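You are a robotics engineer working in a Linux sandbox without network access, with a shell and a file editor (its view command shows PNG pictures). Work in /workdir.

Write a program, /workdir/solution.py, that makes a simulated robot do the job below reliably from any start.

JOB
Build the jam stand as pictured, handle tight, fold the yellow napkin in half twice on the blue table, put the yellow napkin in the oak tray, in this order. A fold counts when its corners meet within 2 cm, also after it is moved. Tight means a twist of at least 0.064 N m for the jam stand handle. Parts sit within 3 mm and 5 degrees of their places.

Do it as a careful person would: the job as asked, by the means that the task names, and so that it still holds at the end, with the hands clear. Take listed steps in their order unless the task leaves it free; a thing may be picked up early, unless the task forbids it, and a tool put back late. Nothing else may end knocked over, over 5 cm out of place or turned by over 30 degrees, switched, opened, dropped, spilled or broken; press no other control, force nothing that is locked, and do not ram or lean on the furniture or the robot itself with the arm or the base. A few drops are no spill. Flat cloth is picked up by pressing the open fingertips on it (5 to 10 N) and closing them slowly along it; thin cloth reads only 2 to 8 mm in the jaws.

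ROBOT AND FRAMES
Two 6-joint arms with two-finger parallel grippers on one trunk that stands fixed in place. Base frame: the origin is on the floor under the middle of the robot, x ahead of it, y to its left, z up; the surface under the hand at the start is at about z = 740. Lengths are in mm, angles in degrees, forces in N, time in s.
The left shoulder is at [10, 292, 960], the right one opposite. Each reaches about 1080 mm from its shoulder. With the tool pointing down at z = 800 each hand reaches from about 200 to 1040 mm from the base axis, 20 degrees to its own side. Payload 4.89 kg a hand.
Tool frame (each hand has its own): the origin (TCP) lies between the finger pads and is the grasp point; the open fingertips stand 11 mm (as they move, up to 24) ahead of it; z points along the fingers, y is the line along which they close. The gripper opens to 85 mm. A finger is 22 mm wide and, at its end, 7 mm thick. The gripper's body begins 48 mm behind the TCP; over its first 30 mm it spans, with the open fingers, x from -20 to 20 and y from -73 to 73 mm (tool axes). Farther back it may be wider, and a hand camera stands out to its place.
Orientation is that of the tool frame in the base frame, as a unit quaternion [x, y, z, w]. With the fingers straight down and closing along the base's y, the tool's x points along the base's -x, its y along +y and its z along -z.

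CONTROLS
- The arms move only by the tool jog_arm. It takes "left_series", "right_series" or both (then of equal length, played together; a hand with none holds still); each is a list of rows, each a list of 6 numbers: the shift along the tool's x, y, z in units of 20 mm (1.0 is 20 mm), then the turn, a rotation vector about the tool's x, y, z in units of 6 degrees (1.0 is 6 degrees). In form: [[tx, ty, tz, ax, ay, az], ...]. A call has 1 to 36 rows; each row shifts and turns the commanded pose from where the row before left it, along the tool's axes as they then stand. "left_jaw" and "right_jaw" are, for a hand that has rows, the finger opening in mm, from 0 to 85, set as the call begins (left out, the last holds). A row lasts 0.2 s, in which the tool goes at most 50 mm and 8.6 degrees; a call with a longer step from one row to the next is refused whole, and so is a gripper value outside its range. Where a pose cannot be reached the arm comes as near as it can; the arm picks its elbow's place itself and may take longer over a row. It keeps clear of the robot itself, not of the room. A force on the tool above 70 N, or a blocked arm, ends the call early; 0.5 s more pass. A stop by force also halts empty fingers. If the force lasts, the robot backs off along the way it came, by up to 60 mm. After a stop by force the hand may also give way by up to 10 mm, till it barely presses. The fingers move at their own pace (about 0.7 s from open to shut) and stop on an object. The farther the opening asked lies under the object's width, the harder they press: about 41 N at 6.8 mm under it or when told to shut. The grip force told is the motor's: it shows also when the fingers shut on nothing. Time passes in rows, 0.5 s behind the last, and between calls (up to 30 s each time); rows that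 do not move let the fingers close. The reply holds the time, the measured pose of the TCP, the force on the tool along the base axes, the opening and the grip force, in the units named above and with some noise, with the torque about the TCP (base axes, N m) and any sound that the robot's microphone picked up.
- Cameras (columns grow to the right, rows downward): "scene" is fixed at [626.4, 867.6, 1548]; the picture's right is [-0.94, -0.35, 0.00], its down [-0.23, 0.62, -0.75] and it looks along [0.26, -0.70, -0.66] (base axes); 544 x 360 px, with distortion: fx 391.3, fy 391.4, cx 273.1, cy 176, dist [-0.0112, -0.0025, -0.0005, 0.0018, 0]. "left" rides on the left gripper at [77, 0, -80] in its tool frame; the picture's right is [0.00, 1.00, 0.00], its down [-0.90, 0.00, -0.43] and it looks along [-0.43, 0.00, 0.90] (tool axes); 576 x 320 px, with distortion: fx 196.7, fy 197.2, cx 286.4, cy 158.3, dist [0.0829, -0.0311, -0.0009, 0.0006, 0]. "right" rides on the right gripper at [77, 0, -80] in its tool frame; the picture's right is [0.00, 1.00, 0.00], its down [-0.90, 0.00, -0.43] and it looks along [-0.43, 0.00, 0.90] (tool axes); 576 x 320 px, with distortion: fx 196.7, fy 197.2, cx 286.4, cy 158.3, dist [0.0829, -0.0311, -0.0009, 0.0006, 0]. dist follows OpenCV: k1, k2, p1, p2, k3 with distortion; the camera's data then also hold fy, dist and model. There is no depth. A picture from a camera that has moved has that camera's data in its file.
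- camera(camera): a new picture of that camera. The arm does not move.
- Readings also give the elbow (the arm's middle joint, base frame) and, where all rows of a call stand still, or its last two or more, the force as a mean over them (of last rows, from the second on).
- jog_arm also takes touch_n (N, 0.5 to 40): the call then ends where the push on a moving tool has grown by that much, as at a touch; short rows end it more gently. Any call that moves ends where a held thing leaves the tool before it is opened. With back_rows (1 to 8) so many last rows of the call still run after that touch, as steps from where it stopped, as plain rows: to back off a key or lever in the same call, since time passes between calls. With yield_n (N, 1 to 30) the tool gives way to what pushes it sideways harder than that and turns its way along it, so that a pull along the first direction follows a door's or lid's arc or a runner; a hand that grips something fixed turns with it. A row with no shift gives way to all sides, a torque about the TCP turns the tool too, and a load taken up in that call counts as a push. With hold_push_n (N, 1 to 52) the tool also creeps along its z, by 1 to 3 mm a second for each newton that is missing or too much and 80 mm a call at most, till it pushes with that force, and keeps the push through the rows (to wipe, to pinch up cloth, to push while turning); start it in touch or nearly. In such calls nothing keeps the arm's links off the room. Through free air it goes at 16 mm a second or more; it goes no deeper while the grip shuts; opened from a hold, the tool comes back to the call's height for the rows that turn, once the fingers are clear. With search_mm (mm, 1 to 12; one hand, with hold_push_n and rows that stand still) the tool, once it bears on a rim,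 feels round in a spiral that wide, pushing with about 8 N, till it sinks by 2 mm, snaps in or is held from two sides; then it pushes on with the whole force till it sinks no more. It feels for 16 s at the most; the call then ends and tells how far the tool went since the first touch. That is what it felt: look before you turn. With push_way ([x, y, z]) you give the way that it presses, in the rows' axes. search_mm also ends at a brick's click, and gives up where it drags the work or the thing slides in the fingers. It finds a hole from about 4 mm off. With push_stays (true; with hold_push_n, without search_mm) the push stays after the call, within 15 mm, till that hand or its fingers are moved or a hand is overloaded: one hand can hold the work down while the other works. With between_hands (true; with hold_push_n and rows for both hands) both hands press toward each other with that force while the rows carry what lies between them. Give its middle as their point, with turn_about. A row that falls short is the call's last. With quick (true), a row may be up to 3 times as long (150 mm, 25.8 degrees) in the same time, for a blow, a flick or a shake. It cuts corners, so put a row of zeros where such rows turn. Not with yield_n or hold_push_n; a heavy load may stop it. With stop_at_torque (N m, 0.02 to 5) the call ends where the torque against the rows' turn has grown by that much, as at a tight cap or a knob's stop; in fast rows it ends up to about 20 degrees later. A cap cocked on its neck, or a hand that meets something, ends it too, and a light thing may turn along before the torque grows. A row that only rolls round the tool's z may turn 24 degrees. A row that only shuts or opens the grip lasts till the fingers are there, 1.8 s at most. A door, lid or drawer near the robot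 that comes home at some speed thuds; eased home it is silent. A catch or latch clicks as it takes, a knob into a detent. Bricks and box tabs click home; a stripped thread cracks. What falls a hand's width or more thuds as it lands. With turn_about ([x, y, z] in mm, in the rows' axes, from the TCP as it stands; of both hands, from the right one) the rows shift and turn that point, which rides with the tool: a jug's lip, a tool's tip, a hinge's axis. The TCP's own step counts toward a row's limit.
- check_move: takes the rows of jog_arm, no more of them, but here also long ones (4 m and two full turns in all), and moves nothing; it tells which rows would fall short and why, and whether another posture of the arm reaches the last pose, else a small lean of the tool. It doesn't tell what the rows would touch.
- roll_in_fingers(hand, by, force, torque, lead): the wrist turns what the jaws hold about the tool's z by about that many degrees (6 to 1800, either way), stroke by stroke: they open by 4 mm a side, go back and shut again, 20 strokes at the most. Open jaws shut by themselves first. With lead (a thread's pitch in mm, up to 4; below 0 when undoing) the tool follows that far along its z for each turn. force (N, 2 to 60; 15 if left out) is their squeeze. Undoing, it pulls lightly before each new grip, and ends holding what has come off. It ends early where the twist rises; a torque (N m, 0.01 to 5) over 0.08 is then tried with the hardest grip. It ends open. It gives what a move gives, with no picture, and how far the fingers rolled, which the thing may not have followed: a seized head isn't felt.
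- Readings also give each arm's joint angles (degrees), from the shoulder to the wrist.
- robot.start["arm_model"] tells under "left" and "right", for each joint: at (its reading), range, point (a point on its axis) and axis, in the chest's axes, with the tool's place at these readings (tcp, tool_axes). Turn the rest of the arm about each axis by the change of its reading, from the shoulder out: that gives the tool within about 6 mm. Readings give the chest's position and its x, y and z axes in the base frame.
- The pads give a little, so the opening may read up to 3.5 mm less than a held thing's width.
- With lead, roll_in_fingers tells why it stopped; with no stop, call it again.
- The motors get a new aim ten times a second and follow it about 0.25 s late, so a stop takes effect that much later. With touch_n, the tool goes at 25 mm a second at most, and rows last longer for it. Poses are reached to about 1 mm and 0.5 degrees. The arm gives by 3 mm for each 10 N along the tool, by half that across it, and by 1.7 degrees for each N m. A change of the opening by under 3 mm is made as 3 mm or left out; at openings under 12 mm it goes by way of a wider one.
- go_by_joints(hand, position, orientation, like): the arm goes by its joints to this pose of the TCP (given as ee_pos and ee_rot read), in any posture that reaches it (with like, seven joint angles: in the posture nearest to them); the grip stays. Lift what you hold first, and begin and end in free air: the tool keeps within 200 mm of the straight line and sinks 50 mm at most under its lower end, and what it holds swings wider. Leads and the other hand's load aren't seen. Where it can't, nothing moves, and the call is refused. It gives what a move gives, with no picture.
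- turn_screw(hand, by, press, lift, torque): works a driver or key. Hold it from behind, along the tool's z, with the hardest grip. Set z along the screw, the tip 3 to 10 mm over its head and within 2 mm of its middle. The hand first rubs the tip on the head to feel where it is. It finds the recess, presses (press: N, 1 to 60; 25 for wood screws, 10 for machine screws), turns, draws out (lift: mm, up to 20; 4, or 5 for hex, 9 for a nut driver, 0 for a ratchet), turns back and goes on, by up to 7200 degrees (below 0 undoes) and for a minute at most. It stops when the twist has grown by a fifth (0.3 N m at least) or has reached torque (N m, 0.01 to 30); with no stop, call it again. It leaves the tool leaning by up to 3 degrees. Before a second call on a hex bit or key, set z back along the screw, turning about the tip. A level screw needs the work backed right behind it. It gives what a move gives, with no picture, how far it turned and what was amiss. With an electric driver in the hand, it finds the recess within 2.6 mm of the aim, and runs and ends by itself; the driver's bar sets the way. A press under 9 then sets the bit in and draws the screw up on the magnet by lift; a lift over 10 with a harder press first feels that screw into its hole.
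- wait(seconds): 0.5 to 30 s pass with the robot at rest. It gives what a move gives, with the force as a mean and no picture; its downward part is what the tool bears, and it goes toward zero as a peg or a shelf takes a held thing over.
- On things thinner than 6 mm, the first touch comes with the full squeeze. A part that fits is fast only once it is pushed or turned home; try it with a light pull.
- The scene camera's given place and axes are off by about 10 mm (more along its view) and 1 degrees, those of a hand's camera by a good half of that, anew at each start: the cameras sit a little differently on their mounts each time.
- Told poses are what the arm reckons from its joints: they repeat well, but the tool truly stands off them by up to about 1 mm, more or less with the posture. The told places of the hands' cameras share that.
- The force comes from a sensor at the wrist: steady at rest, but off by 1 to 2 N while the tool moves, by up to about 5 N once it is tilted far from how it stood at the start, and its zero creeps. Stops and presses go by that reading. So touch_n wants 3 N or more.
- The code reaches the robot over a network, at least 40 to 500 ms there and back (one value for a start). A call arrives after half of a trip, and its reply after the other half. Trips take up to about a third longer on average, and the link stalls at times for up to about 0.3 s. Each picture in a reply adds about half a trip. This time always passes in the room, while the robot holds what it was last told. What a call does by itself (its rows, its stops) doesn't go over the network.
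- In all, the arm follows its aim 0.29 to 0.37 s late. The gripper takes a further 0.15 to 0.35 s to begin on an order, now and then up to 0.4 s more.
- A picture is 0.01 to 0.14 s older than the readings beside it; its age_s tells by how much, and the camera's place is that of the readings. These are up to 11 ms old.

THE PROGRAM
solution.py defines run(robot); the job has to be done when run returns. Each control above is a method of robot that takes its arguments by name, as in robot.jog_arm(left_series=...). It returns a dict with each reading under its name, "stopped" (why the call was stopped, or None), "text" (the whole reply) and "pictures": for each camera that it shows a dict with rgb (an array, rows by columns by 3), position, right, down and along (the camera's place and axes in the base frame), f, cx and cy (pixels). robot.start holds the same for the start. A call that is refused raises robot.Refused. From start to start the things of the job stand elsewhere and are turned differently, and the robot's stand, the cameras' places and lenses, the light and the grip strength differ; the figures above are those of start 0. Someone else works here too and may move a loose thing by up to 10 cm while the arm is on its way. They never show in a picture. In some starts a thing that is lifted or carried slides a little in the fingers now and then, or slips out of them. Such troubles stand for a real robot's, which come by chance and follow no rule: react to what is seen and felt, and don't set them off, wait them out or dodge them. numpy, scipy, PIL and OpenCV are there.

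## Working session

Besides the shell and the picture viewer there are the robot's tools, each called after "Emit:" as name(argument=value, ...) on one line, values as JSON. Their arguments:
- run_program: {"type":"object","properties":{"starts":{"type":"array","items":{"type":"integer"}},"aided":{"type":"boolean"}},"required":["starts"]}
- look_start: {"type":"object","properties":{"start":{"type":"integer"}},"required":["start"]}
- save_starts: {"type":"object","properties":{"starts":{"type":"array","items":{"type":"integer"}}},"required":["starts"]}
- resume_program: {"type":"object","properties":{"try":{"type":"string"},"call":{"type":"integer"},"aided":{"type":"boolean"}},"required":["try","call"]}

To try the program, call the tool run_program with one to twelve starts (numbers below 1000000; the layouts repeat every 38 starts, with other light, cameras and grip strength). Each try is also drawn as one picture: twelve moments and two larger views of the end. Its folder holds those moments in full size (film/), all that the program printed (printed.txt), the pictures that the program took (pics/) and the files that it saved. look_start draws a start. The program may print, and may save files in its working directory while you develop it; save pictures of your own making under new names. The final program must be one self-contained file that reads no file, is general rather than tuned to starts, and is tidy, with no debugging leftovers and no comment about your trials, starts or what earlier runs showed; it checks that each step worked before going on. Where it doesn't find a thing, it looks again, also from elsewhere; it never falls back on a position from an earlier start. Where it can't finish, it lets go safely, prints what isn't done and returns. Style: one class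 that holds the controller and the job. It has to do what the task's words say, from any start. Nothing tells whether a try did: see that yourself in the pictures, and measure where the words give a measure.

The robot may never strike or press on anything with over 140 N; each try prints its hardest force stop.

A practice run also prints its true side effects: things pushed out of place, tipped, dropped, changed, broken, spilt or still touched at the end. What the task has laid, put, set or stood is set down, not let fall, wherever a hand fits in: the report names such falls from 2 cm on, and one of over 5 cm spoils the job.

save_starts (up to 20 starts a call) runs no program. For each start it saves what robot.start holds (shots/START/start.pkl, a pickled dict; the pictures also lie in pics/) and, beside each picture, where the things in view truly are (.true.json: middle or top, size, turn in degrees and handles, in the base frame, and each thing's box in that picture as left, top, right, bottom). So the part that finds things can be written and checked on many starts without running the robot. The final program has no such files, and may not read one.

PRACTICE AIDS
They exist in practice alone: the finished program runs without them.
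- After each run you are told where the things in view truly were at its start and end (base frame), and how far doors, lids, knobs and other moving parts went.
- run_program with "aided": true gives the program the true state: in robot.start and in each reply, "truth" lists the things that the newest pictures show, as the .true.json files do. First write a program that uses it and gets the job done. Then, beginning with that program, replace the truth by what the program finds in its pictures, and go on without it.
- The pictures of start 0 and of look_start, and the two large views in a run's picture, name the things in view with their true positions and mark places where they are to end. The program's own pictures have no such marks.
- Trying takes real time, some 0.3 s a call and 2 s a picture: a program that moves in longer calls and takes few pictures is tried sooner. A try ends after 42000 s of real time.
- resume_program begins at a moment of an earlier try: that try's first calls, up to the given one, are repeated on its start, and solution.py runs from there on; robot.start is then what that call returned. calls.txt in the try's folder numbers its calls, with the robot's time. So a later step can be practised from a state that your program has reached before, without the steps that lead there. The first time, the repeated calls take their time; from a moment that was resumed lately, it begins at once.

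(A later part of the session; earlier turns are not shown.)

```bash
cd /workdir; cat src/a_head.py src/b_vision.py
```

```text
"""Builds the jam stand, folds the napkin in half twice and lays it in the tray.

Lengths are in mm, angles in degrees, forces in N. The place of a thing is [x, y, z, yaw],
with z at its foot. The pose of a hand is (position of the TCP, rotation matrix).
"""
from contextlib import suppress
from types import SimpleNamespace

import cv2
import numpy as np
from scipy.ndimage import gaussian_filter, gaussian_filter1d
from scipy.optimize import least_squares
from scipy.spatial.transform import Rotation, Slerp

TABLE = 740.0
UP = np.array([0.0, 0.0, 1.0])
DOWN = np.diag([-1.0, 1.0, -1.0])
CAMERA = np.array([77.0, 0.0, -80.0])
HANDS = ('left', 'right')
SIDE = {'left': 1, 'right': -1}


def spin(axis, angle):
    return Rotation.from_rotvec(unit(axis) * angle, degrees=True).as_matrix()


def rx(angle):
    return spin((1, 0, 0), angle)


def ry(angle):
    return spin((0, 1, 0), angle)


def rz(angle):
    return spin((0, 0, 1), angle)


def unit(vector):
    return np.asarray(vector, float) / np.linalg.norm(vector, axis=-1, keepdims=True)


def apart(a, b):
    """Level distance between two points or places."""
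    return np.hypot(a[0] - b[0], a[1] - b[1])


def askew(R, S):
    """Angle between two turns."""
    return np.degrees(Rotation.from_matrix(R.T @ S).magnitude())


def wrap(angle, period):
    return (angle + period / 2) % period - period / 2


def shifted(place, offset):
    """The place that lies at an offset in the axes of another one."""
    return np.r_[place[:3] + rz(place[3]) @ offset, place[3]]


def solid(*levels, straight=(0, 0)):
    """Corners of a convex body from (height, radius) levels, round or with straight sides."""
    return np.array([rz(90 * quarter + angle)[:, 0] * radius + (x * straight[0] / 2, y * straight[1] / 2, height)
                     for height, radius in levels
                     for quarter, (x, y) in enumerate(((1, 1), (-1, 1), (-1, -1), (1, -1)))
                     for angle in range(0, 91, 10)])


def shape(bodies, colour, contrast, level, period=0, face=None):
    """A thing to look for: its convex bodies, its colour, the contrast that shows its outline best, the
    height of its widest part, its symmetry in yaw and, if only one face stands out, the bodies of that face."""
    return SimpleNamespace(bodies=bodies, colour=colour, contrast=contrast, level=level, period=period, face=face or bodies)


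def lying(middle, slope, height, grip, width, pitch):
    """How a part lies: where its middle is from its foot, the slope and the height of its axis. And how it is
    taken to be stood up: how far from its foot, its width there, and the angle between it and the fingers."""
    return SimpleNamespace(middle=middle, slope=slope, height=height, grip=grip, width=width, pitch=pitch)


def laid(bodies, name):
    """The bodies of a part that lies along x, with its middle at the origin and its foot toward -x."""
    part = LYING[name]
    return [(body - part.middle * UP) @ ry(90 - part.slope).T + part.height * UP for body in bodies]


# The parts and their number. The base is long in y, the spoon block in x.
PARTS = {'base': 1, 'block': 1, 'handle': 1, 'marmalade': 1, 'raspberry': 1, 'lid': 2, 'spoon': 2}
BASE_TOP, RECESS_FLOOR, HOLE_FLOOR, STUD, THREAD = 22, 13, 6, 9, 3
RECESS_AT, HOLE_AT, BLOCK_HOLE_AT, POT_HEIGHT, LID_PLUG, KNOB_AT = 53, 32, 26, 60, 6, 111
HANDLE = [solid((0, 8), (11, 8), (18, 5)), solid((18, 5), (93, 5)), solid((93, 5), (99, 14), (112, 14), (116, 9))]
SPOON = [solid((0, 4.5), (3, 6), (62, 6), (84, 4.5)),
         solid(*[(99 - 17 * np.cos(a), 12 * np.sin(a)) for a in np.linspace(0, np.pi, 9)]) * (0.35, 1, 1)]
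POT, JAM = [solid((0, 28), (POT_HEIGHT, 28))], [solid((4, 24), (44, 24))]
LID = [solid((LID_PLUG, 28), (9, 28)), solid((0, 9), (27, 9), (29, 6))]

# The seats of the parts, those of the base in the order of the leaflet, and how deep they are.
SEATS = {'base': [('handle', (0, 0, BASE_TOP)), ('marmalade', (0, RECESS_AT, RECESS_FLOOR)), ('raspberry', (0, -RECESS_AT, RECESS_FLOOR))]
         + [('lid', (0, side * RECESS_AT, RECESS_FLOOR + POT_HEIGHT - LID_PLUG)) for side in (1, -1)]
         + [('spoon', (side * HOLE_AT, 0, HOLE_FLOOR)) for side in (1, -1)],
         'block': [('spoon', (side * BLOCK_HOLE_AT, 0, HOLE_FLOOR)) for side in (-1, 1)]}
DEPTHS = {'handle': STUD - THREAD, 'marmalade': BASE_TOP - RECESS_FLOOR, 'raspberry': BASE_TOP - RECESS_FLOOR,
          'lid': LID_PLUG, 'spoon': BASE_TOP - HOLE_FLOOR}

# How standing parts are taken: height of the grip, opening before it, width in the jaws.
GRIPS = {'marmalade': (57, 72, 56), 'raspberry': (57, 72, 56), 'lid': (39, 35, 17.6), 'spoon': (106, 40, 23.7)}
LYING = {'handle': lying(58, 3.4, 11.3, 70, 9.7, 72), 'spoon': lying(58, 0, 6, 70, 11, 60),
         'marmalade': lying(24, 0, 28, 38, 56, 45), 'raspberry': lying(24, 0, 28, 38, 56, 45)}

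SHAPES = {
    'base': shape([solid((2, 45), (4, 47), (19, 47), (BASE_TOP, 45), straight=(0, 92))], 'walnut', 'dark', 22, 180),
    'block': shape([solid((0, 1), (22, 1), straight=(98, 38))], 'ash', 'tint', 22, 180),
    'handle': shape(HANDLE, 'steel', 'odd', 112),
    'marmalade': shape(POT, 'marmalade', 'glow', 44, face=[solid((44, 24))]),
    'raspberry': shape(POT, 'raspberry', 'glow', 44, face=[solid((44, 24))]),
    'lid': shape(LID, 'beech', 'glow', 9),
    'spoon': shape(SPOON, 'beech', 'glow', 99, 180),
    'lying handle': shape(laid(HANDLE, 'handle'), 'steel', 'odd', 11, 360),
    'lying marmalade': shape(laid(POT, 'marmalade'), 'marmalade', 'red', 28, 360, laid(JAM, 'marmalade')),
    'lying raspberry': shape(laid(POT, 'raspberry'), 'raspberry', 'red', 28, 360, laid(JAM, 'raspberry')),
    'lying spoon': shape(laid(SPOON, 'spoon'), 'beech', 'tint', 6, 360),
    'tray': shape([solid((0, 18), (35, 22), straight=(216, 216))], 'oak', 'tint', 35, 90),
}
# The shapes in which each part may be found loose on the table.
FORMS = {part: [part] * (part not in ('handle', 'spoon')) + ['lying ' + part] * (part in LYING) for part in PARTS}

# The napkin is pinched with this opening, so far inside its hem, which takes up so much of its length.
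PINCH, PINCH_INSET, GATHER = 42, 10, 16
# Its corners hang so far over the table's edge, where all layers can be taken together, so far from its side.
OVERHANG, INSET = 16, 15


class Job:
    """The controller of both arms and the job that they do."""

    class Hitch(Exception):
        """A step did not go as it should."""

    def __init__(self, robot):
        self.robot = robot
        self.reply = robot.start
        self.aim = {hand: self.pose(hand) for hand in HANDS}
        self.idle_wrench = {hand: self.wrench(hand) for hand in HANDS}
        self.mounting = {hand: np.zeros(6) for hand in HANDS}
        self.blue = {}
        self.loose = {form: [] for forms in FORMS.values() for form in forms}
        self.riders = {'base': [], 'block': list(SEATS['block'])}
        self.held = None
        self.tight = False
        self.napkin = None
        self.table_edge = None
        self.crest = None

    # ---- Seeing ----

    def look(self, hand):
        return self.make_view(hand, self.robot.camera(camera=hand)['pictures'][hand])

    def make_view(self, hand, picture):
        """A picture with its camera, the pixels not hidden by the fingers and its colour classes."""
        view = SimpleNamespace(
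            rgb=picture['rgb'].astype(np.float32), lens=picture['dist'],
            focal=np.array([picture['f'], picture['fy']]), centre=np.array([picture['cx'], picture['cy']]),
            told=(np.array(picture['position']), np.array([picture[k] for k in ('right', 'down', 'along')]).T))
        self.mount(view, self.mounting[hand])
        view.free = ~self.cover(view, self.fingers(hand))
        self.classify(hand, view)
        return view

    def fingers(self, hand):
        """Convex bodies round the fingers of a hand as they now stand."""
        p, R = self.pose(hand)
        half, tip = self.width(hand) / 2, self.tip(self.width(hand))
        links = ([(14, half - 3, tip + 4), (14, half + 12, tip + 4), (16, half - 4, tip - 45), (16, half + 22, tip - 45)],
                 [(18, half - 4, tip - 38), (18, half + 26, tip - 30), (22, 0, -52), (22, half + 42, -42)])
        return [p + np.array([(e * x, s * y, z) for x, y, z in link for e in (1, -1)]) @ R.T for link in links for s in (1, -1)]

    def classify(self, hand, view):
        """Sorts the pixels by their colour against that of the blue table."""
        smooth = cv2.GaussianBlur(view.rgb, (0, 0), 0.7)
        logs, clipped = np.log(smooth + 8), smooth > 248
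        tones = np.dstack([logs[..., 0] - logs[..., 2], logs[..., 0] - logs[..., 1], logs.mean(2)])
        view.blank = clipped[..., 0] & clipped[..., 2]
        if hand not in self.blue:
            found, seen = self.sample(view, tones, self.grid(view.eye, 450, TABLE, 8), view.free & ~clipped[..., 2])
            found = found[seen & (found[..., 0] > -0.7)]
            self.blue[hand] = np.median(found[found[:, 0] < np.percentile(found[:, 0], 8) + 0.12], 0)
        blue = self.blue[hand]
        warm, red, light = np.moveaxis(tones - blue, 2, 0)
        r, b = (view.rgb[..., 0] + 8) * np.float32(np.exp(-blue[0])), view.rgb[..., 2] + 8
        scale, tint = np.float32(np.exp(blue[2])), np.tanh(np.log(r / b) / 0.6)
        around = (np.float32(cv2.medianBlur(np.uint8(tint * 120 + 128), 61)) - 128) / 120
        view.contrasts = {'tint': tint, 'odd': np.tanh((tint - around) / 0.22), 'glow': (r - b) / scale, 'dark': -b / scale,
                          'red': np.log((view.rgb[..., 0] + 8) / (view.rgb[..., 1] + 8))}
        view.colours = {name: mask.astype(np.float32) for name, mask in {
            'table': abs(warm) < 0.25,
            'steel': (warm > 0.1) & (warm < 0.36) & (light > -0.6),
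            'walnut': (warm > 0.36) & (warm < 1) & (red > 0.52 * warm) & (red < 0.8 * warm) & (light < 0.25),
            'marmalade': ((warm > 1.2) & (red > 0.55) & (red < 0.62 * warm)
                          | (warm > 0.5) & (red > 0.55 * warm) & (red < 0.8 * warm) & (light > 0.05)),
            'raspberry': (warm > 0.3) & (red > 0.82 * warm),
            'beech': (warm > 0.62) & (warm < 1.02) & (abs(red - 0.46 * warm) < 0.045),
            'ash': (warm > 0.42) & (warm < 0.95) & (abs(red - 0.47 * warm) < 0.045),
            'oak': (warm > 0.72) & (warm < 1.3) & (abs(red - 0.435 * warm) < 0.055),
            'yellow': (warm > 1.3) & (red < 0.55),
            'cloth': (warm > 0.33) & (red < 0.16 + 0.2 * warm) & (light > -0.6)}.items()}

    @staticmethod
    def mount(view, error):
        """Places the camera of a view, given the shift and turn by which it is off its told place."""
        view.eye = view.told[0] + view.told[1] @ error[:3]
        view.axes = view.told[1] @ Rotation.from_rotvec(error[3:], degrees=True).as_matrix()

    @staticmethod
    def project(view, points):
        """Pixels of points in the base frame; far outside the picture where they can't be in it."""
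        local = (points - view.eye) @ view.axes
        x, y = np.moveaxis(local[..., :2] / np.maximum(local[..., 2:], 1), -1, 0)
        k1, k2, p1, p2, k3 = view.lens
        r = np.minimum(x * x + y * y, 2.8)
        gain = 1 + r * (k1 + r * (k2 + r * k3))
        bent = np.stack([x * gain + 2 * p1 * x * y + p2 * (r + 2 * x * x),
                         y * gain + 2 * p2 * x * y + p1 * (r + 2 * y * y)], -1)
        return np.clip(bent * view.focal + view.centre, -9999, 9999).astype(np.float32)

    def cover(self, view, bodies):
        """The pixels that convex bodies cover."""
        mask = np.zeros(view.rgb.shape[:2], np.uint8)
        for body in bodies:
            cv2.fillConvexPoly(mask, cv2.convexHull(np.int32(self.project(view, body) * 8)), 1, shift=3)
        return mask > 0

    def sample(self, view, image, points, free=None):
        """Values of an image at a table of points, and which of these are in sight."""
        pixels = self.project(view, points)
        free = view.free if free is None else free
        return (cv2.remap(image, pixels, None, cv2.INTER_LINEAR, borderMode=cv2.BORDER_REPLICATE),
                cv2.remap(np.uint8(free), pixels, None, cv2.INTER_NEAREST) > 0)

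    @staticmethod
    def grid(centre, half, z, step):
        steps = np.arange(-half, half + step / 2, step)
        x, y = np.meshgrid(centre[0] + steps, centre[1] + steps, indexing='ij')
        return np.dstack([x, y, np.full_like(x, z)])

    @staticmethod
    def placed(bodies, place):
        return [body @ rz(place[3]).T + place[:3] for body in bodies]

    def outline(self, view, bodies):
        """Points all round the silhouettes of convex bodies, with their outward normals."""
        points, normals = [], []
        for body in bodies:
            local = (body - view.eye) @ view.axes
            flat = np.float32(local[:, :2] / local[:, 2:] * view.focal)
            hull = cv2.convexHull(flat, returnPoints=False)[:, 0]
            hull = np.r_[hull, hull[0]]
            run = np.r_[0, np.cumsum(np.linalg.norm(np.diff(flat[hull], axis=0), axis=1))]
            stops = np.arange(1, run[-1], max(2, run[-1] / 200))
            before, at, after = (np.transpose([np.interp(stops + d, run, c) for c in body[hull].T]) for d in (-1, 0, 1))
            normal = unit(np.cross(after - before, at - view.eye))
            points.append(at)
            normals.append(normal * np.sign(((at - body.mean(0)) * normal).sum(1))[:, None])
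        return np.vstack(points), np.vstack(normals)

    def fit(self, view, name, guess, hidden=(), play=(20, 20, 0, 20), reach=7):
        """Moves a shape onto the edges in a view.

        hidden: bodies that may stand in front of it. play: how far each number of the guess may be off.
        Returns the place, the share of the outline that is in sight, and the share of that on an edge.
        """
        kind, place, grow = SHAPES[name], np.array(guess, float), 0.0
        free = view.free & (cv2.dilate(np.uint8(self.cover(view, hidden)), np.ones((5, 5), np.uint8)) == 0)
        image = view.contrasts[kind.contrast]
        stiff = 4 / np.maximum(np.r_[np.multiply(play, (1, 1, 1, kind.period > 0)), 1], 1e-3) ** 2
        for span in (reach, reach / 2 + 1, 3, 2.5):
            bodies = self.placed(kind.face, place)
            if ((np.vstack(bodies) - view.eye) @ view.axes[:, 2]).min() < 20:
                return place, 0.0, 0.0
            points, normals = self.outline(view, bodies)
            pixel = np.linalg.norm(points - view.eye, axis=1).mean() / view.focal[0]
            margin, count = 10, int(4 * span / pixel) + 1
            offsets = np.arange(-count - margin, count + margin + 1) * pixel / 4 + grow
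            values, seen = self.sample(view, image, points[:, None] + offsets[:, None] * normals[:, None], free)
            outer = self.sample(view, image, (points + 2 * pixel * normals)[None], ~self.cover(view, bodies))[1][0]
            inner = ~outer & self.sample(view, image, points[None], np.ones_like(free))[1][0]
            seen = seen.all(1) & outer
            sight = seen.sum() / max((~inner).sum(), 1)
            if seen.sum() < 12:
                return place, 0.0, 0.0
            fall = -gaussian_filter1d(values[seen], 3, axis=1, order=1)[:, margin:-margin]
            best, sharp = fall.argmax(1), fall.max(1)
            real = (best > 0) & (best < 2 * count) & (sharp > max(0.25 * np.median(sharp), 0.006))
            if real.sum() < 10:
                return place, sight, 0.0
            off, normals, arms = offsets[margin + best[real]], normals[seen][real], points[seen][real] - place[:3]
            rates = np.c_[normals, np.radians(np.cross(arms, normals)[:, 2]), np.ones(len(off))]
            weights = np.ones(len(off))
            for k in range(8):
                change = np.linalg.solve(rates.T * weights @ rates + np.diag(stiff),
                                         rates.T * weights @ off - stiff * np.r_[place - guess, 0])
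                miss = off - rates @ change
                weights = 1 / (1 + (miss / max(0.4 * pixel, span / 2 ** k)) ** 2)
            place, grow = place + change[:4], np.clip(change[4], -2, 2)
        return place, sight, (abs(miss + change[4] - grow) < max(0.8, 0.8 * pixel)).sum() / seen.sum()

    def candidates(self, view, name, centre, reach, z=TABLE):
        """Rough places, with scores, where a patch of a thing's colour has its form."""
        kind = SHAPES[name]
        size = np.linalg.norm(np.vstack(kind.face)[:, :2], axis=1).max()
        step = max(2.0, size / 40)
        half = int((size + 12) / step) + 1
        points = self.grid(centre, reach + size, z + kind.level, step)
        own, seen = self.sample(view, view.colours[kind.colour], points)
        seen = np.float32(seen)
        rim = cv2.getStructuringElement(cv2.MORPH_ELLIPSE, (2 * int(max(10 / step, 3)) + 1,) * 2)
        yaws, scores = np.arange(0, max(kind.period, 1), 6), []

        def share(kernel):
            total, count = (cv2.filter2D(image, -1, kernel / kernel.sum(), borderType=cv2.BORDER_CONSTANT)
                            for image in (own * seen, seen))
            return total / np.maximum(count, 0.7)

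        for yaw in yaws:
            inside = np.zeros((2 * half + 1,) * 2, np.uint8)
            for body in self.placed(kind.face, np.array([0, 0, 0, yaw])):
                cv2.fillConvexPoly(inside, cv2.convexHull(np.int32((body[:, 1::-1] / step + half) * 8)), 1, shift=3)
            scores.append(share(inside) - share(cv2.dilate(inside, rim) - inside))
        score, turn, found = np.max(scores, 0), yaws[np.argmax(scores, 0)], []
        score[abs(points[..., :2] - centre[:2]).max(2) > reach] = 0
        while score.max() > 0.3 and len(found) < 4:
            at = np.unravel_index(score.argmax(), score.shape)
            found.append((np.r_[points[at], turn[at]] - [0, 0, kind.level, 0], score[at]))
            score[np.linalg.norm(points - points[at], axis=2) < min(1.5 * size, 60)] = 0
        return found

    def from_above(self, views, colour, points):
        """For points on a level, the share of the views that see a colour there, and how many see them."""
        votes, count = np.zeros((2,) + points.shape[:2])
        for view in views:
            values, seen = self.sample(view, view.colours[colour], points, view.free & ~view.blank)
            seen &= np.linalg.norm(points - view.eye, axis=2) < 2.2 * (view.eye[2] - points[..., 2])
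            votes += values * seen
            count += seen
        return votes / np.maximum(count, 1), count

    def cloth(self, views, centre, z=TABLE + 2):
        """The napkin as it lies: the points that it covers, the rectangle round them, and whether it is all in sight."""
        points = self.grid(centre, 420, z, 1.5)
        share, count = self.from_above(views, 'cloth', points)
        mask = np.uint8((share > 0.5) & (points[..., 0] > (self.table_edge or 0)))
        mask = cv2.morphologyEx(mask, cv2.MORPH_CLOSE, np.ones((3, 3), np.uint8))
        labels = cv2.connectedComponents(cv2.morphologyEx(mask, cv2.MORPH_OPEN, np.ones((5, 5), np.uint8)))[1]
        yellow = np.bincount(labels.ravel(), (self.from_above(views, 'yellow', points)[0] * (labels > 0)).ravel())
        if yellow.max() < 300:
            return None
        mask = labels == yellow.argmax()
        border = (cv2.dilate(np.uint8(mask), np.ones((5, 5), np.uint8)) > 0) & ~mask
        covered = points[mask][:, :2]
        yaw = wrap(cv2.minAreaRect(np.float32(covered))[2], 90)
        low, high = np.percentile(covered @ rz(yaw)[:2, :2], [0.5, 99.5], axis=0)
        return SimpleNamespace(points=covered, centre=rz(yaw) @ np.r_[(low + high) / 2, z], yaw=yaw,
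                               size=(high - low) / 0.99, whole=(count[border] > 0).mean() > 0.97)

    def sightings(self, views, centre, z, search):
        """Directions, in each camera's axes, toward patches of the napkin's check that three views or more show."""
        points, half, tops, rows = self.grid(centre, 220, z, 1.0), 20, [], []
        for view in views:
            top, seen = self.sample(view, np.log((view.rgb[..., 2] + 20) / (view.rgb[..., 0] + 20)), points)
            rays = points - view.eye
            seen &= (rays @ view.axes[:, 2]) * np.linalg.norm(rays, axis=2) / -rays[..., 2] < 520
            tops.append((cv2.GaussianBlur(top, (0, 0), 1.5), seen))
        for i, j in np.mgrid[33:408:24, 33:408:24].reshape(2, -1).T:
            wide = np.s_[i - half - search:i + half + search + 1, j - half - search:j + half + search + 1]
            showing = [k for k, (_, seen) in enumerate(tops) if seen[wide].all()]
            if len(showing) < 3:
                continue
            patch, row = tops[showing[0]][0][i - half:i + half + 1, j - half:j + half + 1], np.zeros((len(views), 3))
            if patch.std() < 0.08:
                continue
            for k in showing:
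                score = cv2.matchTemplate(tops[k][0][wide], patch, cv2.TM_CCOEFF_NORMED)
                a, b = np.unravel_index(score.argmax(), score.shape)
                if score[a, b] > 0.8 and min(a, b) > 0 and max(a, b) < 2 * search:
                    fine = [(c[0] - c[2]) / (2 * (c[0] - 2 * c[1] + c[2])) for c in (score[a - 1:a + 2, b], score[a, b - 1:b + 2])]
                    row[k] = unit((points[i, j] + np.r_[np.add((a, b), fine) - search, 0] - views[k].eye) @ views[k].axes)
            if row.any(1).sum() >= 3:
                rows.append(row)
        return np.array(rows)

    def solve_mounting(self, views, centre):
        """The camera's error at which the sightings of all views meet, or None if they don't."""
        def misses(error):
            for view in views:
                self.mount(view, error)
            eyes = np.array([view.eye for view in views])
            rays = np.einsum('kab,nkb->nka', np.array([view.axes for view in views]), sightings)
            across = (np.eye(3) - rays[..., None] * rays[..., None, :]) * used[..., None, None]
            meet = np.linalg.solve(across.sum(1), np.einsum('nkab,kb->na', across, eyes)[..., None])[..., 0]
            return np.einsum('nkab,nkb->nka', across, meet[:, None] - eyes)[used], np.median(meet[:, 2])

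        def dissent(error):
            for view in views:
                self.mount(view, error)
            share, count = self.from_above(views, 'cloth', self.grid(centre, 260, z, 6))
            return (share * (1 - share) * count).sum()

        z, tilts = TABLE + 1, np.arange(-3.75, 4, 0.75)
        error = min((np.array([0, 0, 0, a, b, 0]) for a in tilts for b in tilts), key=dissent)
        dissent(error)
        for search in (13, 5, 3):
            sightings = self.sightings(views, centre, z, search)
            if len(sightings) < 15:
                return None
            used = sightings.any(2)
            error = least_squares(lambda e: np.r_[misses(e)[0].ravel(), e / [6, 6, 6, 0.6, 0.6, 0.6]],
                                  error, loss='soft_l1', f_scale=0.5).x
            miss, z = misses(error)
        return error if np.median(np.linalg.norm(miss, axis=1)) < 0.4 and abs(z - TABLE) < 5 else None
```

```bash
cd /workdir; cat src/c_move.py src/d_find.py
```

```text
    # ---- Moving ----

    def pose(self, hand):
        return np.array(self.reply[hand + '_ee_pos']), Rotation.from_quat(self.reply[hand + '_ee_rot']).as_matrix()

    def width(self, hand):
        return self.reply[hand + '_width']

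    def wrench(self, hand):
        return np.array([self.reply[hand + '_force'], self.reply[hand + '_torque']])

    @staticmethod
    def tip(opening):
        """How far the fingertips stand ahead of the TCP."""
        return np.interp(opening, [0, 20, 40, 60, 85], [24.5, 24, 22.5, 19, 11])

    def by_tips(self, point, R, opening=0):
        """The pose that puts the middle between the fingertips at a point."""
        return np.asarray(point, float) - self.tip(opening) * R[:, 2], R

    def send(self, control, hands, **arguments):
        """Calls a control and notes the poses from which the next rows start: the measured ones, less the arm's give."""
        try:
            self.reply = control(**arguments)
        except self.robot.Refused as refusal:
            raise self.Hitch(str(refusal))
        pressing = self.reply['stopped'] or 'touch_n' in arguments or 'hold_push_n' in arguments
        for hand in hands:
            p, R = self.pose(hand)
            if not pressing and np.linalg.norm((self.wrench(hand) - self.idle_wrench[hand])[0]) < 6:
                self.idle_wrench[hand] = self.wrench(hand)
            force, torque = self.wrench(hand) - self.idle_wrench[hand]
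            self.aim[hand] = p - R @ (force @ R * [0.15, 0.15, 0.3]), Rotation.from_rotvec(-1.7 * torque, degrees=True).as_matrix() @ R

    def jog(self, rows, jaw, **options):
        """Plays rows. Tells whether a touch that was asked for ended them; any other stop is a hitch."""
        for hand in rows:
            if jaw is not None:
                options[hand + '_jaw'] = jaw
        for first in range(0, max(map(len, rows.values())), 36):
            series = {hand + '_series': rows[hand][first:first + 36] for hand in rows}
            self.send(self.robot.jog_arm, rows, **series, **options)
            stop = self.reply['stopped']
            if stop and 'touch_n' in options and 'changed by as much' in stop:
                return True
            if stop:
                raise self.Hitch(stop)
        return False

    def move(self, ways, jaw=None, step=40.0, **options):
        """Moves hands together along straight lines through their lists of poses."""
        rows, now = {hand: [] for hand in ways}, dict(self.aim)
        for poses in zip(*ways.values()):
            legs = {}
            for hand, (p, R) in zip(ways, poses):
                start, S = now[hand]
                now[hand] = np.asarray(p, float), S if R is None else R
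                legs[hand] = S, now[hand][0] - start, Rotation.from_matrix(S.T @ now[hand][1]).as_rotvec(degrees=True)
            count = int(max(max(np.linalg.norm(shift) / step, np.linalg.norm(turn) / 8) for _, shift, turn in legs.values())) + 1
            for hand, (S, shift, turn) in legs.items():
                for k in range(count):
                    R = S @ Rotation.from_rotvec(turn * k / count, degrees=True).as_matrix()
                    rows[hand].append((np.r_[shift @ R / 20, turn / 6] / count).tolist())
        if self.jog({hand: rows[hand] + [[0.0] * 6] for hand in ways}, jaw, **options):
            return True
        for hand in ways:
            p, R = self.pose(hand)
            if np.linalg.norm(p - now[hand][0]) > 10 or askew(R, now[hand][1]) > 6:
                raise self.Hitch(f'the {hand} hand did not get to its aim')
        return False

    def go(self, hand, p, R=None, **options):
        return self.move({hand: [(p, R)]}, **options)

    def stay(self, hands, jaw=None, rows=3, **options):
        self.jog({hand: [[0.0] * 6] * rows for hand in hands}, jaw, **options)

    def joints(self, hand, p, R):
        """The six angles with which an arm takes a pose in its usual posture, or None."""
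        model, joints = self.robot.start['arm_model'][hand], [0, 1, 3, 4, 5, 6]
        chest = np.array(self.robot.start['chest axes']).T
        p, R = (p - np.array(self.robot.start['chest position'])) @ chest, chest.T @ R
        home = np.array(model['at'])[joints]
        angles = home + (0, 0, 0, 0, 0, np.degrees(np.arctan2(R[0, 1] + R[1, 0], R[1, 1] - R[0, 0])))
        for _ in range(60):
            turn, shift, points, axes = np.eye(3), np.zeros(3), [], []
            for k, angle in zip(joints, angles - home):
                point, joint = np.array(model['point'][k]), spin(model['axis'][k], angle)
                points.append(turn @ point + shift)
                axes.append(turn @ unit(model['axis'][k]))
                turn, shift = turn @ joint, shift + turn @ (point - joint @ point)
            tcp, tool = turn @ model['tcp'] + shift, turn @ np.array(model['tool_axes']).T
            error = np.r_[(p - tcp) / 200, Rotation.from_matrix(R @ tool.T).as_rotvec()]
            if abs(error).max() < 2e-3:
                return np.r_[angles[:5], wrap(angles[5], 360)]
            rates = np.vstack([np.cross(axes, tcp - points).T / 200, np.transpose(axes)])
            change = rates.T @ np.linalg.solve(rates @ rates.T + 1e-3 * np.eye(6), error)
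            angles += np.degrees(change * min(1, 0.4 / abs(change).max()))
            angles[2] = max(angles[2], 2)
        return None

    def reaches(self, hand, p, R, bend=15):
        """Whether an arm can take a pose with its elbow still bent and its wrist clear of its stops."""
        angles = self.joints(hand, p, R)
        return angles is not None and angles[2] > bend and -60 < angles[3] < 268 and 20 < angles[4] < 160 and abs(angles[5]) < 168

    def room(self, poses, opening, but=None):
        """The least gap between the hand, with what it holds, and the things on the table."""
        half = opening / 2
        balls = [(0, side * y, z, radius) for side in (1, -1) for y, z, radius in
                 ((half + 2, self.tip(opening) - 9, 10), (half + 9, -8, 12), (half + 12, -30, 15), (half / 2 + 32, -55, 20))]
        balls = np.array(balls + [(0, 0, -68, 20), (0, 0, -115, 40), (0, 0, -190, 45), (80, 0, -95, 30)])
        if self.held:
            corners = np.vstack(self.held_bodies(np.zeros(3), np.eye(3)))[::3]
            balls = np.vstack([balls, np.c_[corners, np.zeros(len(corners))]])
        posts = [(0, 0, 0, 0)]
        for name, place in self.things():
            if but is None or apart(place, but) > 8:
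                for body in SHAPES[name].bodies:
                    low, high = body.min(0), body.max(0)
                    radius = (high - low)[:2].min() / 2
                    posts += [np.r_[shifted(place, np.r_[at, high[2]])[:3], radius]
                              for at in np.linspace(low[:2] + radius, high[:2] - radius, 5)]
        posts = np.array(posts)
        gaps = np.array([p + balls[:, :3] @ R.T for p, R in poses])[:, :, None] - posts[:, :3]
        aside = np.maximum(np.linalg.norm(gaps[..., :2], axis=3) - posts[:, 3], 0)
        return (np.hypot(aside, np.maximum(gaps[..., 2], 0)) - balls[:, 3, None]).min()

    def raised(self, hand, p, R, z):
        """A position lifted to a height, and drawn in if that is beyond the arm's reach."""
        if p[2] >= z:
            return p
        spots = [np.array([p[0] - back, p[1], z]) for back in range(0, 120, 12)]
        return next((spot for spot in spots if self.reaches(hand, spot, R, 10)), spots[0])

    def route(self, p, R, opening):
        """The lowest way of the right hand to a pose that passes everything: up, across by a slight detour or none, and down."""
        start, S = self.aim['right']
        roll, last = self.reply['right_joint angles'][6], self.joints('right', p, R)
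        turns = [S, rz(last[0] - (roll + last[5]) / 2) @ DOWN, R] if last is not None and abs(last[5] - roll) > 140 else [S, R]
        blend = Slerp(np.linspace(0, 1, len(turns)), Rotation.from_matrix(turns))(np.linspace(0, 1, 26)).as_matrix()
        gap = np.clip(self.room([(p, R)], opening) - 3, 6, 16)
        for z in np.arange(min(start[2], p[2], 1000), 1020, 12):
            a, b = self.raised('right', start, S, z), self.raised('right', p, R, z)
            for detour in (0, 0.25, -0.25, 0.45, -0.45) if self.held else (0,):
                middle = (a + b) / 2 + detour * np.cross(UP, b - a)
                if (self.room(zip(np.linspace([a, middle], [middle, b], 13, axis=1).reshape(-1, 3), blend), opening) > gap
                        and (not detour or self.reaches('right', middle, blend[13]))):
                    return [(a, S), (middle, blend[13]), (b, R), (p, R)]
        return [(a, S), ((a + b) / 2, blend[13]), (b, R), (p, R)]

    def travel(self, p, R, jaw=None):
        self.move({'right': self.route(p, R, max(self.width('right'), jaw or 0))}, jaw, 30 if self.held else 40)

    def overlook(self, hand, point, distance, roll=0):
        """A pose whose camera has a point in the middle of the part of its picture that the fingers leave free."""
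        for lean in range(-8, 40, 4):
            R = rx(roll) @ ry(-lean) @ DOWN
            p = np.asarray(point[:3], float) - R @ (CAMERA + distance * ry(-8)[:, 2])
            if self.reaches(hand, p, R, 25):
                break
        return p, R

    def park(self, hand):
        return [(np.array([580, SIDE[hand] * 330, 1040]), DOWN)]

    # ---- Knowing where things are ----

    def calibrate(self, hand):
        """Finds how a hand's camera truly sits, from six views of the napkin's check."""
        side, other = SIDE[hand], HANDS[hand == 'left']
        self.move({other: self.park(other), hand: [((740, side * 60, 1000), DOWN)]}, jaw=85)
        for _ in range(3):
            views = [self.look(hand)]
            napkin = self.cloth(views, (830, 0))
            if napkin is None:
                self.go(hand, self.aim[hand][0] + (0, side * 150, 0))
                continue
            for offset, yaw, pitch in (((-115, 30, 120), 0, -25), ((-45, 70, 130), 75, -10), ((-85, 90, 180), 75, 15),
                                       ((-105, 50, 120), 0, 15), ((-75, 10, 140), -75, 25)):
                self.go(hand, napkin.centre + np.multiply(offset, (1, side, 1)), rz(-side * yaw) @ ry(pitch) @ DOWN)
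                views.append(self.look(hand))
            self.go(hand, napkin.centre + (-95, side * 60, 260), DOWN)
            error = self.solve_mounting(views, napkin.centre)
            if error is not None:
                self.mounting[hand] = error
                return views
        raise self.Hitch(f'the {hand} camera could not be calibrated on the napkin')

    def things(self):
        """Shapes and places of all parts that are known to be on the table."""
        return [thing for name, places in self.loose.items() for place in places
                for thing in [(name, place)] + self.riding(name, place)]

    def riding(self, name, place):
        return [(rider, shifted(place, offset)) for rider, offset in self.riders.get(name, ())]

    def lacking(self, part):
        """How many parts of a kind are neither known to be in a seat nor to be loose on the table."""
        seated = [name for riders in self.riders.values() for name, _ in riders]
        return PARTS[part] - seated.count(part) - sum(len(self.loose[form]) for form in FORMS[part])

    def held_bodies(self, p, R):
        return [p + (self.held.foot + body @ self.held.axes.T) @ R.T for body in SHAPES[self.held.name].bodies]

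    def refine(self, view, name, guess, **options):
        """Fits a thing in a view, minding whatever may stand in front of it."""
        level = guess[2] + SHAPES[name].level
        others = [(other, place) for other, places in self.loose.items() if other != name for place in places]
        others += [rider for other, place in others + [(name, guess)] for rider in self.riding(other, place)]
        hidden = [body for other, place in others if other != name or apart(place, guess) > 12
                  for body in self.placed(SHAPES[other].bodies, place) if body[:, 2].max() > level + 8]
        if self.held:
            hidden += self.held_bodies(*self.pose('right'))
        guesses = [guess]
        if name.startswith('lying'):
            guesses = [shifted(guess, (slide, 0, 0)) + (0, 0, 0, turn) for turn in (0, 180) for slide in (0, -8, 8)]
        place, sight, match = max((self.fit(view, name, start, hidden, **options) for start in guesses), key=lambda found: found[2])
        place[3] = wrap(place[3], SHAPES[name].period or 360)
        return place, sight, match

    def search(self, view, name, centre, reach):
        """The things of a shape that a view shows clearly: how clearly, the shape and the place."""
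        found = []
        for guess, score in self.candidates(view, name, np.asarray(centre), reach):
            place, sight, match = self.refine(view, name, guess)
            loaded = name == 'base' and self.riders['base']
            if sight > 0.5 and match > 0.6 and score * match > (0.25 if loaded else 0.45):
                found.append((score * match, name, place))
        return sorted(found, key=lambda thing: -thing[0])

    def note_seated(self, view, carrier, seat):
        """Counts a part as being in a seat of the base or the block if a view shows it there."""
        name, due = seat[0], shifted(self.loose[carrier][0], seat[1])
        place, sight, match = self.refine(view, name, due, play=(10, 10, 0, 0))
        clear, near = (0.42, 6) if name in ('handle', 'spoon') else (0.68, 4.5)
        if sight > 0.3 and match > clear and apart(place, due) < near:
            self.riders[carrier].append(seat)

    def find_more(self, view, part, centre):
        """Looks for what is lacking of a kind of part, in its seats and then on the table."""
        for carrier, seats in SEATS.items():
            for seat in seats:
                if seat[0] == part and self.lacking(part) and self.loose[carrier] and seat not in self.riders[carrier]:
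                    self.note_seated(view, carrier, seat)
        found = [thing for form in FORMS[part] if self.lacking(part) for thing in self.search(view, form, centre, 290)]
        for _, form, place in sorted(found, key=lambda thing: -thing[0]):
            if self.lacking(part) and all(part not in other or apart(place, at) > 35 for other, at in self.things()):
                self.loose[form].append(place)

    def survey(self):
        """Looks over the parts, from one place after another, until each is found where it now is."""
        for x, y in ((745, -340), (900, -400), (720, -500), (900, -200), (680, -200), (780, -40)):
            self.travel(*self.overlook('right', (x, y, TABLE), 360), jaw=85)
            view = self.look('right')
            for name, places in self.loose.items():
                fits = [(old,) + self.refine(view, name, old) for old in places]
                places[:] = [old if sight < 0.5 else new for old, new, sight, match in fits if sight < 0.5 or match > 0.55]
            for part in filter(self.lacking, PARTS):
                self.find_more(view, part, (x + 60, y))
            if not any(map(self.lacking, PARTS)):
                return
        raise self.Hitch('not found: ' + ', '.join(filter(self.lacking, PARTS)))

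    def confirm(self, name, index=0):
        """Takes a close look at a loose thing just before acting on it."""
        old = self.loose[name][index]
        place, sight, match = self.refine(self.look('right'), name, old)
        if sight < 0.15 or match < 0.5:
            raise self.Hitch(f'the {name} is no longer where it was')
        if name == 'base' and apart(place, old) < 4:
            place = old + wrap(place - old, 180) * sight / (sight + 0.5)
        self.loose[name][index] = place
        return place
```

```bash
cd /workdir; cat src/e_stand.py
```

```text
    # ---- Taking and setting parts ----

    def grip(self, name, foot, axes, width, source):
        """Shuts the right hand on a part and notes how the part sits in it."""
        self.stay(['right'], jaw=max(width - 11, 0))
        if abs(self.width('right') - width) > 3:
            raise self.Hitch(f'the {name} is not in the jaws')
        p, R = self.pose('right')
        self.held = SimpleNamespace(name=name, foot=(foot - p) @ R * (1, 0, 1), axes=R.T @ axes,
                                    width=width, source=source, taken=(p, R))
        if source != 'block':
            self.loose[source].sort(key=lambda place: apart(place, p))
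            del self.loose[source][0]

    def check_held(self):
        if abs(self.width('right') - self.held.width) > 3.5:
            raise self.Hitch(f'the {self.held.name} has slipped out')

    def release(self):
        """Opens the right hand and draws it back from the part."""
        held, self.held = self.held, None
        self.stay(['right'], jaw=held.width + 14)
        p, R = self.aim['right']
        self.go('right', p - 60 * (R[:, 2] if R[2, 2] > -0.8 else -UP), step=20)

    def take_standing(self, name, yaws, source, offset=(0, 0, 0)):
        """Takes a standing part from above, with whichever of the yaws leaves the hand most room."""
        height, opening, width = GRIPS[name]
        index = int(np.argmin([place[0] for place in self.loose[source]]))
        place = shifted(self.loose[source][index], offset)
        grip = place[:3] + height * UP

        def merit(choice):
            rank, (yaw, lean) = choice
            return min(self.room([(grip, rz(yaw) @ ry(-lean) @ DOWN)], opening, but=place), 14) - rank / 10

        for lean in range(0, 40, 3):
            choices = [(yaw, lean) for yaw in yaws
                       if self.reaches('right', np.r_[grip[:2], max(960, grip[2] + 150)], rz(yaw) @ ry(-lean) @ DOWN, 8)]
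            if choices:
                break
        else:
            raise self.Hitch(f'the {name} is out of reach')
        yaw, lean = max(enumerate(choices), key=merit)[1]
        self.travel(grip + 60 * UP, rz(yaw) @ ry(-lean) @ DOWN, jaw=opening)
        place = shifted(self.confirm(source, index), offset)
        if SHAPES[name].period:
            yaw = place[3]
        grip, R = place[:3] + (height + lean / 6) * UP, rz(yaw) @ ry(-lean) @ DOWN
        if self.move({'right': [(grip + 52 * UP, R), (grip, R)]}, step=5, touch_n=6):
            raise self.Hitch(f'the fingers met something on the way to the {name}')
        self.grip(name, place[:3], rz(yaw), width, source)

    def lying_grip(self, name, place):
        """The best way to take a lying part. It is direct if the part can be stood up in that grip."""
        part, plans = LYING[name], []
        along = rz(place[3]) @ ry(-part.slope)[:, 0]
        point = place[:3] + part.height * UP + (part.grip - part.middle) * along
        for pitch, flip in [(part.pitch, 0)] + [(pitch, flip) for pitch in (63, 76, 90, 104, 117) for flip in (0, 180)]:
            for roll in sorted(range(-44, 45, 2), key=abs):
                down = spin(along, roll) @ unit(along * along[2] - UP)
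                axes = np.c_[down, np.cross(along, down), along]
                R = axes @ ry(-pitch) @ DOWN @ rz(flip)
                poses = [(point - back * R[:, 2], R) for back in (15, 55, 95)]
                if all(self.reaches('right', *pose, 12) for pose in poses[::2]):
                    direct = (pitch, flip) == (part.pitch, 0)
                    cost = (abs(roll) + 4 * max(5 - self.room(poses, part.width + 11, but=place), 0)
                            + (40 * (abs(roll) > 26) if direct else 22 + abs(pitch - 90) / 3 + askew(R, self.aim['right'][1]) / 20))
                    plans.append(SimpleNamespace(point=point, R=R, axes=axes, roll=abs(roll), direct=direct, cost=cost))
                    break
            if plans and plans[0].cost < 22:
                break
        if not plans:
            raise self.Hitch(f'the {name} is out of reach')
        return min(plans, key=lambda plan: plan.cost)

    def take_lying(self, name):
        """Takes a lying part so that it can be stood up. Where that can't be done as it lies,
        lays it down anew, nearer by and across the arm, and tells so by returning False."""
        source, part = 'lying ' + name, LYING[name]
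        plan = self.lying_grip(name, self.loose[source][0])
        for _ in range(3):
            self.travel(plan.point - 95 * plan.R[:, 2], plan.R, jaw=max(60, part.width + 20))
            plan = self.lying_grip(name, self.confirm(source))
            if askew(plan.R, self.aim['right'][1]) < 25:
                break
        else:
            raise self.Hitch(f'the {name} does not lie still')
        point, R, axes = plan.point, plan.R, plan.axes
        self.move({'right': [(point - 85 * R[:, 2], R), (point - (40 + part.width / 2) * R[:, 2], R)]},
                  jaw=1.1 * part.width + 10, step=15)
        self.go('right', point - 8 * R[:, 2], R, step=2.5, touch_n=4)
        if plan.roll > 14:
            self.stay(['right'], jaw=part.width + 4)
            self.go('right', point - 8 * R[:, 2], R, step=2, touch_n=3)
        p, R = self.pose('right')
        x, z = np.linalg.solve(np.array([UP, axes[:, 2]]) @ R[:, ::2], [point[2] - p[2], (point - p) @ axes[:, 2]])
        if z > self.tip(part.width) + 2:
            raise self.Hitch(f'the fingers did not get round the {name}')
        turn = wrap(-90 - self.loose[source][0][3], 360)
        self.grip(name, p + R @ (x, 0, z) - part.grip * axes[:, 2], R @ plan.R.T @ axes, part.width, source)
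        self.go('right', p - 50 * R[:, 2], R, step=15)
        if not plan.direct:
            self.put_aside([rz(turn + more) @ R for more in (0, -30, 30, -60, 60, -90, 90, 180)])
        return plan.direct

    def put_aside(self, turns):
        """Sets the held part down where the table is free, with the hand in the first of some turns that will do."""
        spots = []
        for rank, R in enumerate(turns):
            z = TABLE - np.vstack(self.held_bodies(np.zeros(3), R))[:, 2].min()
            next_grip = R @ self.held.axes @ ry(-LYING[self.held.name].pitch) @ DOWN
            for p in np.mgrid[740:1010:20, -540:-200:25, z:z + 1].reshape(3, -1).T:
                room = self.room([(p, R), (p, next_grip)], self.held.width + 14)
                spots.append((min(room, 22) - apart(p, self.aim['right'][0]) / 25 - 6 * rank, p, R, next_grip))
        p, R = next(((p, R) for _, p, R, S in sorted(spots, key=lambda spot: -spot[0])
                     if self.reaches('right', p + 40 * UP, R) and self.reaches('right', p - 60 * S[:, 2] - (25, 0, 0), S)), self.held.taken)
        self.travel(p + 25 * UP, R)
        self.touch_down(p, R, 14, 10)
        self.release()

    def holding_at(self, place, yaw):
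        """The pose of the right hand that stands the held part upright at a place."""
        R = rz(yaw) @ self.held.axes.T
        return place[:3] - R @ self.held.foot, R

    def bring(self, offset, yaw, height):
        """Carries the held part to above its seat, looks at the base again and gives the pose that seats it."""
        self.check_held()
        for _ in range(2):
            base = self.loose['base'][0]
            p, R = self.holding_at(shifted(base, offset), base[3] + yaw)
            self.travel(p + height * UP, R)
            self.check_held()
            try:
                base = self.confirm('base')
                return self.holding_at(shifted(base, offset), base[3] + yaw)
            except self.Hitch:
                self.find_base_again()
        raise self.Hitch('the base does not stay in its place')

    def find_base_again(self):
        """Looks for the base from higher up, with the held part out of the way."""
        old = self.loose['base'][0]
        p, R = self.aim['right']
        self.go('right', self.raised('right', p, R, 1000))
        for shift in ((110, 0), (110, -100), (110, 100), (190, 0)):
            self.travel(np.r_[old[:2] + shift, 1020], DOWN)
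            found = self.search(self.look('right'), 'base', old, 150)
            if found:
                self.loose['base'] = [found[0][2]]
                return
        raise self.Hitch('the base is not found')

    def touch_down(self, p, R, above, below):
        """Lowers the right hand past a pose until it bears on something. Tells how far above the pose that is."""
        start = self.aim['right'][0]
        self.move({'right': [(np.r_[start[:2], max(start[2], p[2] + above)], None), (p + above * UP, R)]}, step=12)
        self.go('right', p - below * UP, R, step=2, touch_n=5)
        self.check_held()
        return self.pose('right')[0][2] - p[2]

    @staticmethod
    def likeliest(pokes, depth):
        """Where a seat most likely is, from the spots at which a part came down and the heights at which it stopped.

        A part drops in within less than a millimetre of its seat's middle, and dips a little within about two.
        """
        spots = np.mgrid[-8:8.1:0.2, -8:8.1:0.2].transpose(1, 2, 0)
        belief, rim = (1 + (spots ** 2).sum(2) / 5) ** -2.5, max(0.9 * depth, pokes[:, 2].max())
        for poke in pokes:
            off = np.linalg.norm(spots - poke[:2], axis=2)
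            enters, dips = (1 / (1 + np.exp((off - reach) / blur)) for reach, blur in ((0.7, 0.12), (1.9, 0.35)))
            if poke[2] < rim - 0.78 * depth:
                belief *= enters + 0.001
            else:
                belief *= (1 - 0.95 * enters) * (dips + 0.02 if poke[2] < rim - 1 else 1 - 0.75 * dips)
        return spots.reshape(-1, 2)[gaussian_filter(belief, 2.5).argmax()]

    def seat(self, p, R):
        """Lowers the held part into its seat, feeling round for that as long as it lands on the rim."""
        depth, foot = DEPTHS[self.held.name], p + R @ self.held.foot
        spot, above, pokes = np.zeros(2), depth + 8, np.zeros((0, 3))
        for _ in range(30):
            height = self.touch_down(p + np.r_[spot, 0], R, above, 8)
            at, S = self.pose('right')
            slid = height - pokes[:, 2].max(initial=-depth)
            if slid > 2.5 and height - slid > 0.8 * depth and len(pokes) > 1:
                pokes[:, 2] += slid
            pokes = np.vstack([pokes, np.r_[(at + S @ self.held.foot - foot)[:2], height]])
            if height < max(0.2 * depth, pokes[:, 2].max() - 0.78 * depth):
                return
            spot = self.likeliest(pokes, depth)
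            above = max(pokes[:, 2].max() + 2.5, pokes[:, 2].min() + depth * (pokes[:, 2].min() < 0.75 * depth) + 1.5)
        raise self.Hitch(f'the {self.held.name} does not go into its seat')

    def put_back(self):
        """Sets down what the right hand still holds, where it was taken."""
        if self.held and abs(self.width('right') - self.held.width) < 3.5:
            p, R = self.held.taken
            self.travel(p + 30 * UP, R)
            if self.held.source == 'block':
                self.seat(p, R)
            else:
                self.touch_down(p, R, 22, 6)
            self.release()

    def withdraw(self, hand):
        """Lets go of whatever a hand touches, and takes it up and away."""
        self.stay([hand], jaw=min(self.width(hand) + 14, 85))
        p, R = self.aim[hand]
        p = p - 40 * R[:, 2] + 10 * UP
        with suppress(self.Hitch):
            self.move({hand: [(p, R), (self.raised(hand, p, R, 1000), R)]}, step=25)
        p, R = self.park(hand)[0]
        self.send(self.robot.go_by_joints, [hand], hand=hand, position=p.tolist(),
                  orientation=Rotation.from_matrix(R).as_quat().tolist(), like=list(self.robot.start[hand + '_joint angles']))

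    def recover(self):
        """Frees both hands after a hitch and forgets where the loose parts were."""
        with suppress(self.Hitch):
            self.put_back()
        self.held = None
        for hand in HANDS:
            if np.linalg.norm(self.aim[hand][0] - self.park(hand)[0][0]) > 10:
                with suppress(self.Hitch):
                    self.withdraw(hand)
        self.loose = {form: [] for form in self.loose}

    # ---- The jam stand ----

    def stand_handle(self):
        """Stands the handle on the start of the stud's thread."""
        if self.take_lying('handle'):
            p, R = self.bring((0, 0, BASE_TOP + THREAD), 5 - self.loose['base'][0][3], 32)
            error = self.touch_down(p + (0, 14, -THREAD), R, 14, 12)
            self.seat(p + error * UP, R)
            self.release()
            self.riders['base'].append(SEATS['base'][0])

    def tighten_handle(self):
        """Screws the handle down by its knob while the left hand holds the base."""
        base = self.loose['base'][0]
        self.travel(base[:3] + 215 * UP, rz(30) @ DOWN, jaw=85)
        base = self.confirm('base')
        R = rz(-55) @ ry(-40) @ DOWN @ rz(-90)
        spot = shifted(base, (0, 50, RECESS_FLOOR))[:3]
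        self.move({'left': [((600, 60, 980), rz(20) @ DOWN), self.by_tips(spot + 90 * UP - 50 * R[:, 2], R),
                            self.by_tips(spot + 22 * UP, R)]}, jaw=0)
        self.go('left', *self.by_tips(spot - 5 * UP, R), step=3, touch_n=4)
        self.stay(['left'], hold_push_n=12, push_stays=True, push_way=(-UP @ R).tolist())
        self.go('right', base[:3] + (BASE_TOP + THREAD + KNOB_AT - 3) * UP, jaw=45, step=20)
        self.stay(['right'], jaw=25)
        if self.width('right') < 26:
            self.riders['base'].clear()
            raise self.Hitch('the handle is not standing on its stud')
        for _ in range(2):
            self.send(self.robot.roll_in_fingers, ['right'], hand='right', by=1440, force=15, torque=0.1, lead=1.0)
            if self.reply['stopped']:
                break
        if 'rose to the torque' not in (self.reply['stopped'] or ''):
            raise self.Hitch('the handle does not get tight')
        self.tight = True
        self.go('right', self.aim['right'][0] + 60 * UP, jaw=50, step=20)
        p = self.aim['left'][0]
        self.move({'left': [(p + 40 * UP, R), (p + 90 * UP - 50 * R[:, 2], R), ((600, 60, 980), rz(20) @ DOWN)] + self.park('left')})

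    def fit_part(self, name, offset):
        """Takes a pot, a lid or a spoon and sets it into its seat. A pot that has fallen over is only stood up."""
        if name == 'spoon' and self.riders['block']:
            yaw, rider = 0, min(self.riders['block'])
            self.take_standing(name, [self.loose['block'][0][3]], 'block', rider[1])
            self.riders['block'].remove(rider)
        elif name == 'spoon':
            yaw = 0
            if offset[0] > 0:
                raise self.Hitch('a fallen spoon can not be brought into the far hole')
            if not self.take_lying(name):
                return
        elif self.loose[name]:
            yaw = -90 * np.sign(offset[1])
            self.take_standing(name, yaw / 6 * np.array([3, 4, 2, 5, 1, 6, 0, -1, -2, -3, -4, -5, -6]), name)
        else:
            if self.take_lying(name):
                self.put_aside([rz(yaw) @ self.held.axes.T for yaw in (0, -25, 25)])
            return
        self.seat(*self.bring(offset, yaw, DEPTHS[name] + 22))
        self.release()
        self.note_seated(self.look('right'), 'base', (name, offset))

    def build_stand(self):
        """Looks at the parts and does the next step of the leaflet, until every part is seen in its seat."""
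        self.calibrate('right')
        hitches = []
        for _ in range(25):
            try:
                self.survey()
                empty = [seat for seat in SEATS['base'] if seat not in self.riders['base']]
                if not empty:
                    return
                if empty[0][0] == 'handle':
                    self.stand_handle()
                elif not self.tight:
                    self.tighten_handle()
                else:
                    self.fit_part(*empty[0])
            except self.Hitch as hitch:
                hitches.append(str(hitch))
                if hitches[-4:].count(str(hitch)) == 4:
                    raise
                self.recover()
        raise self.Hitch('its parts do not come together')
```

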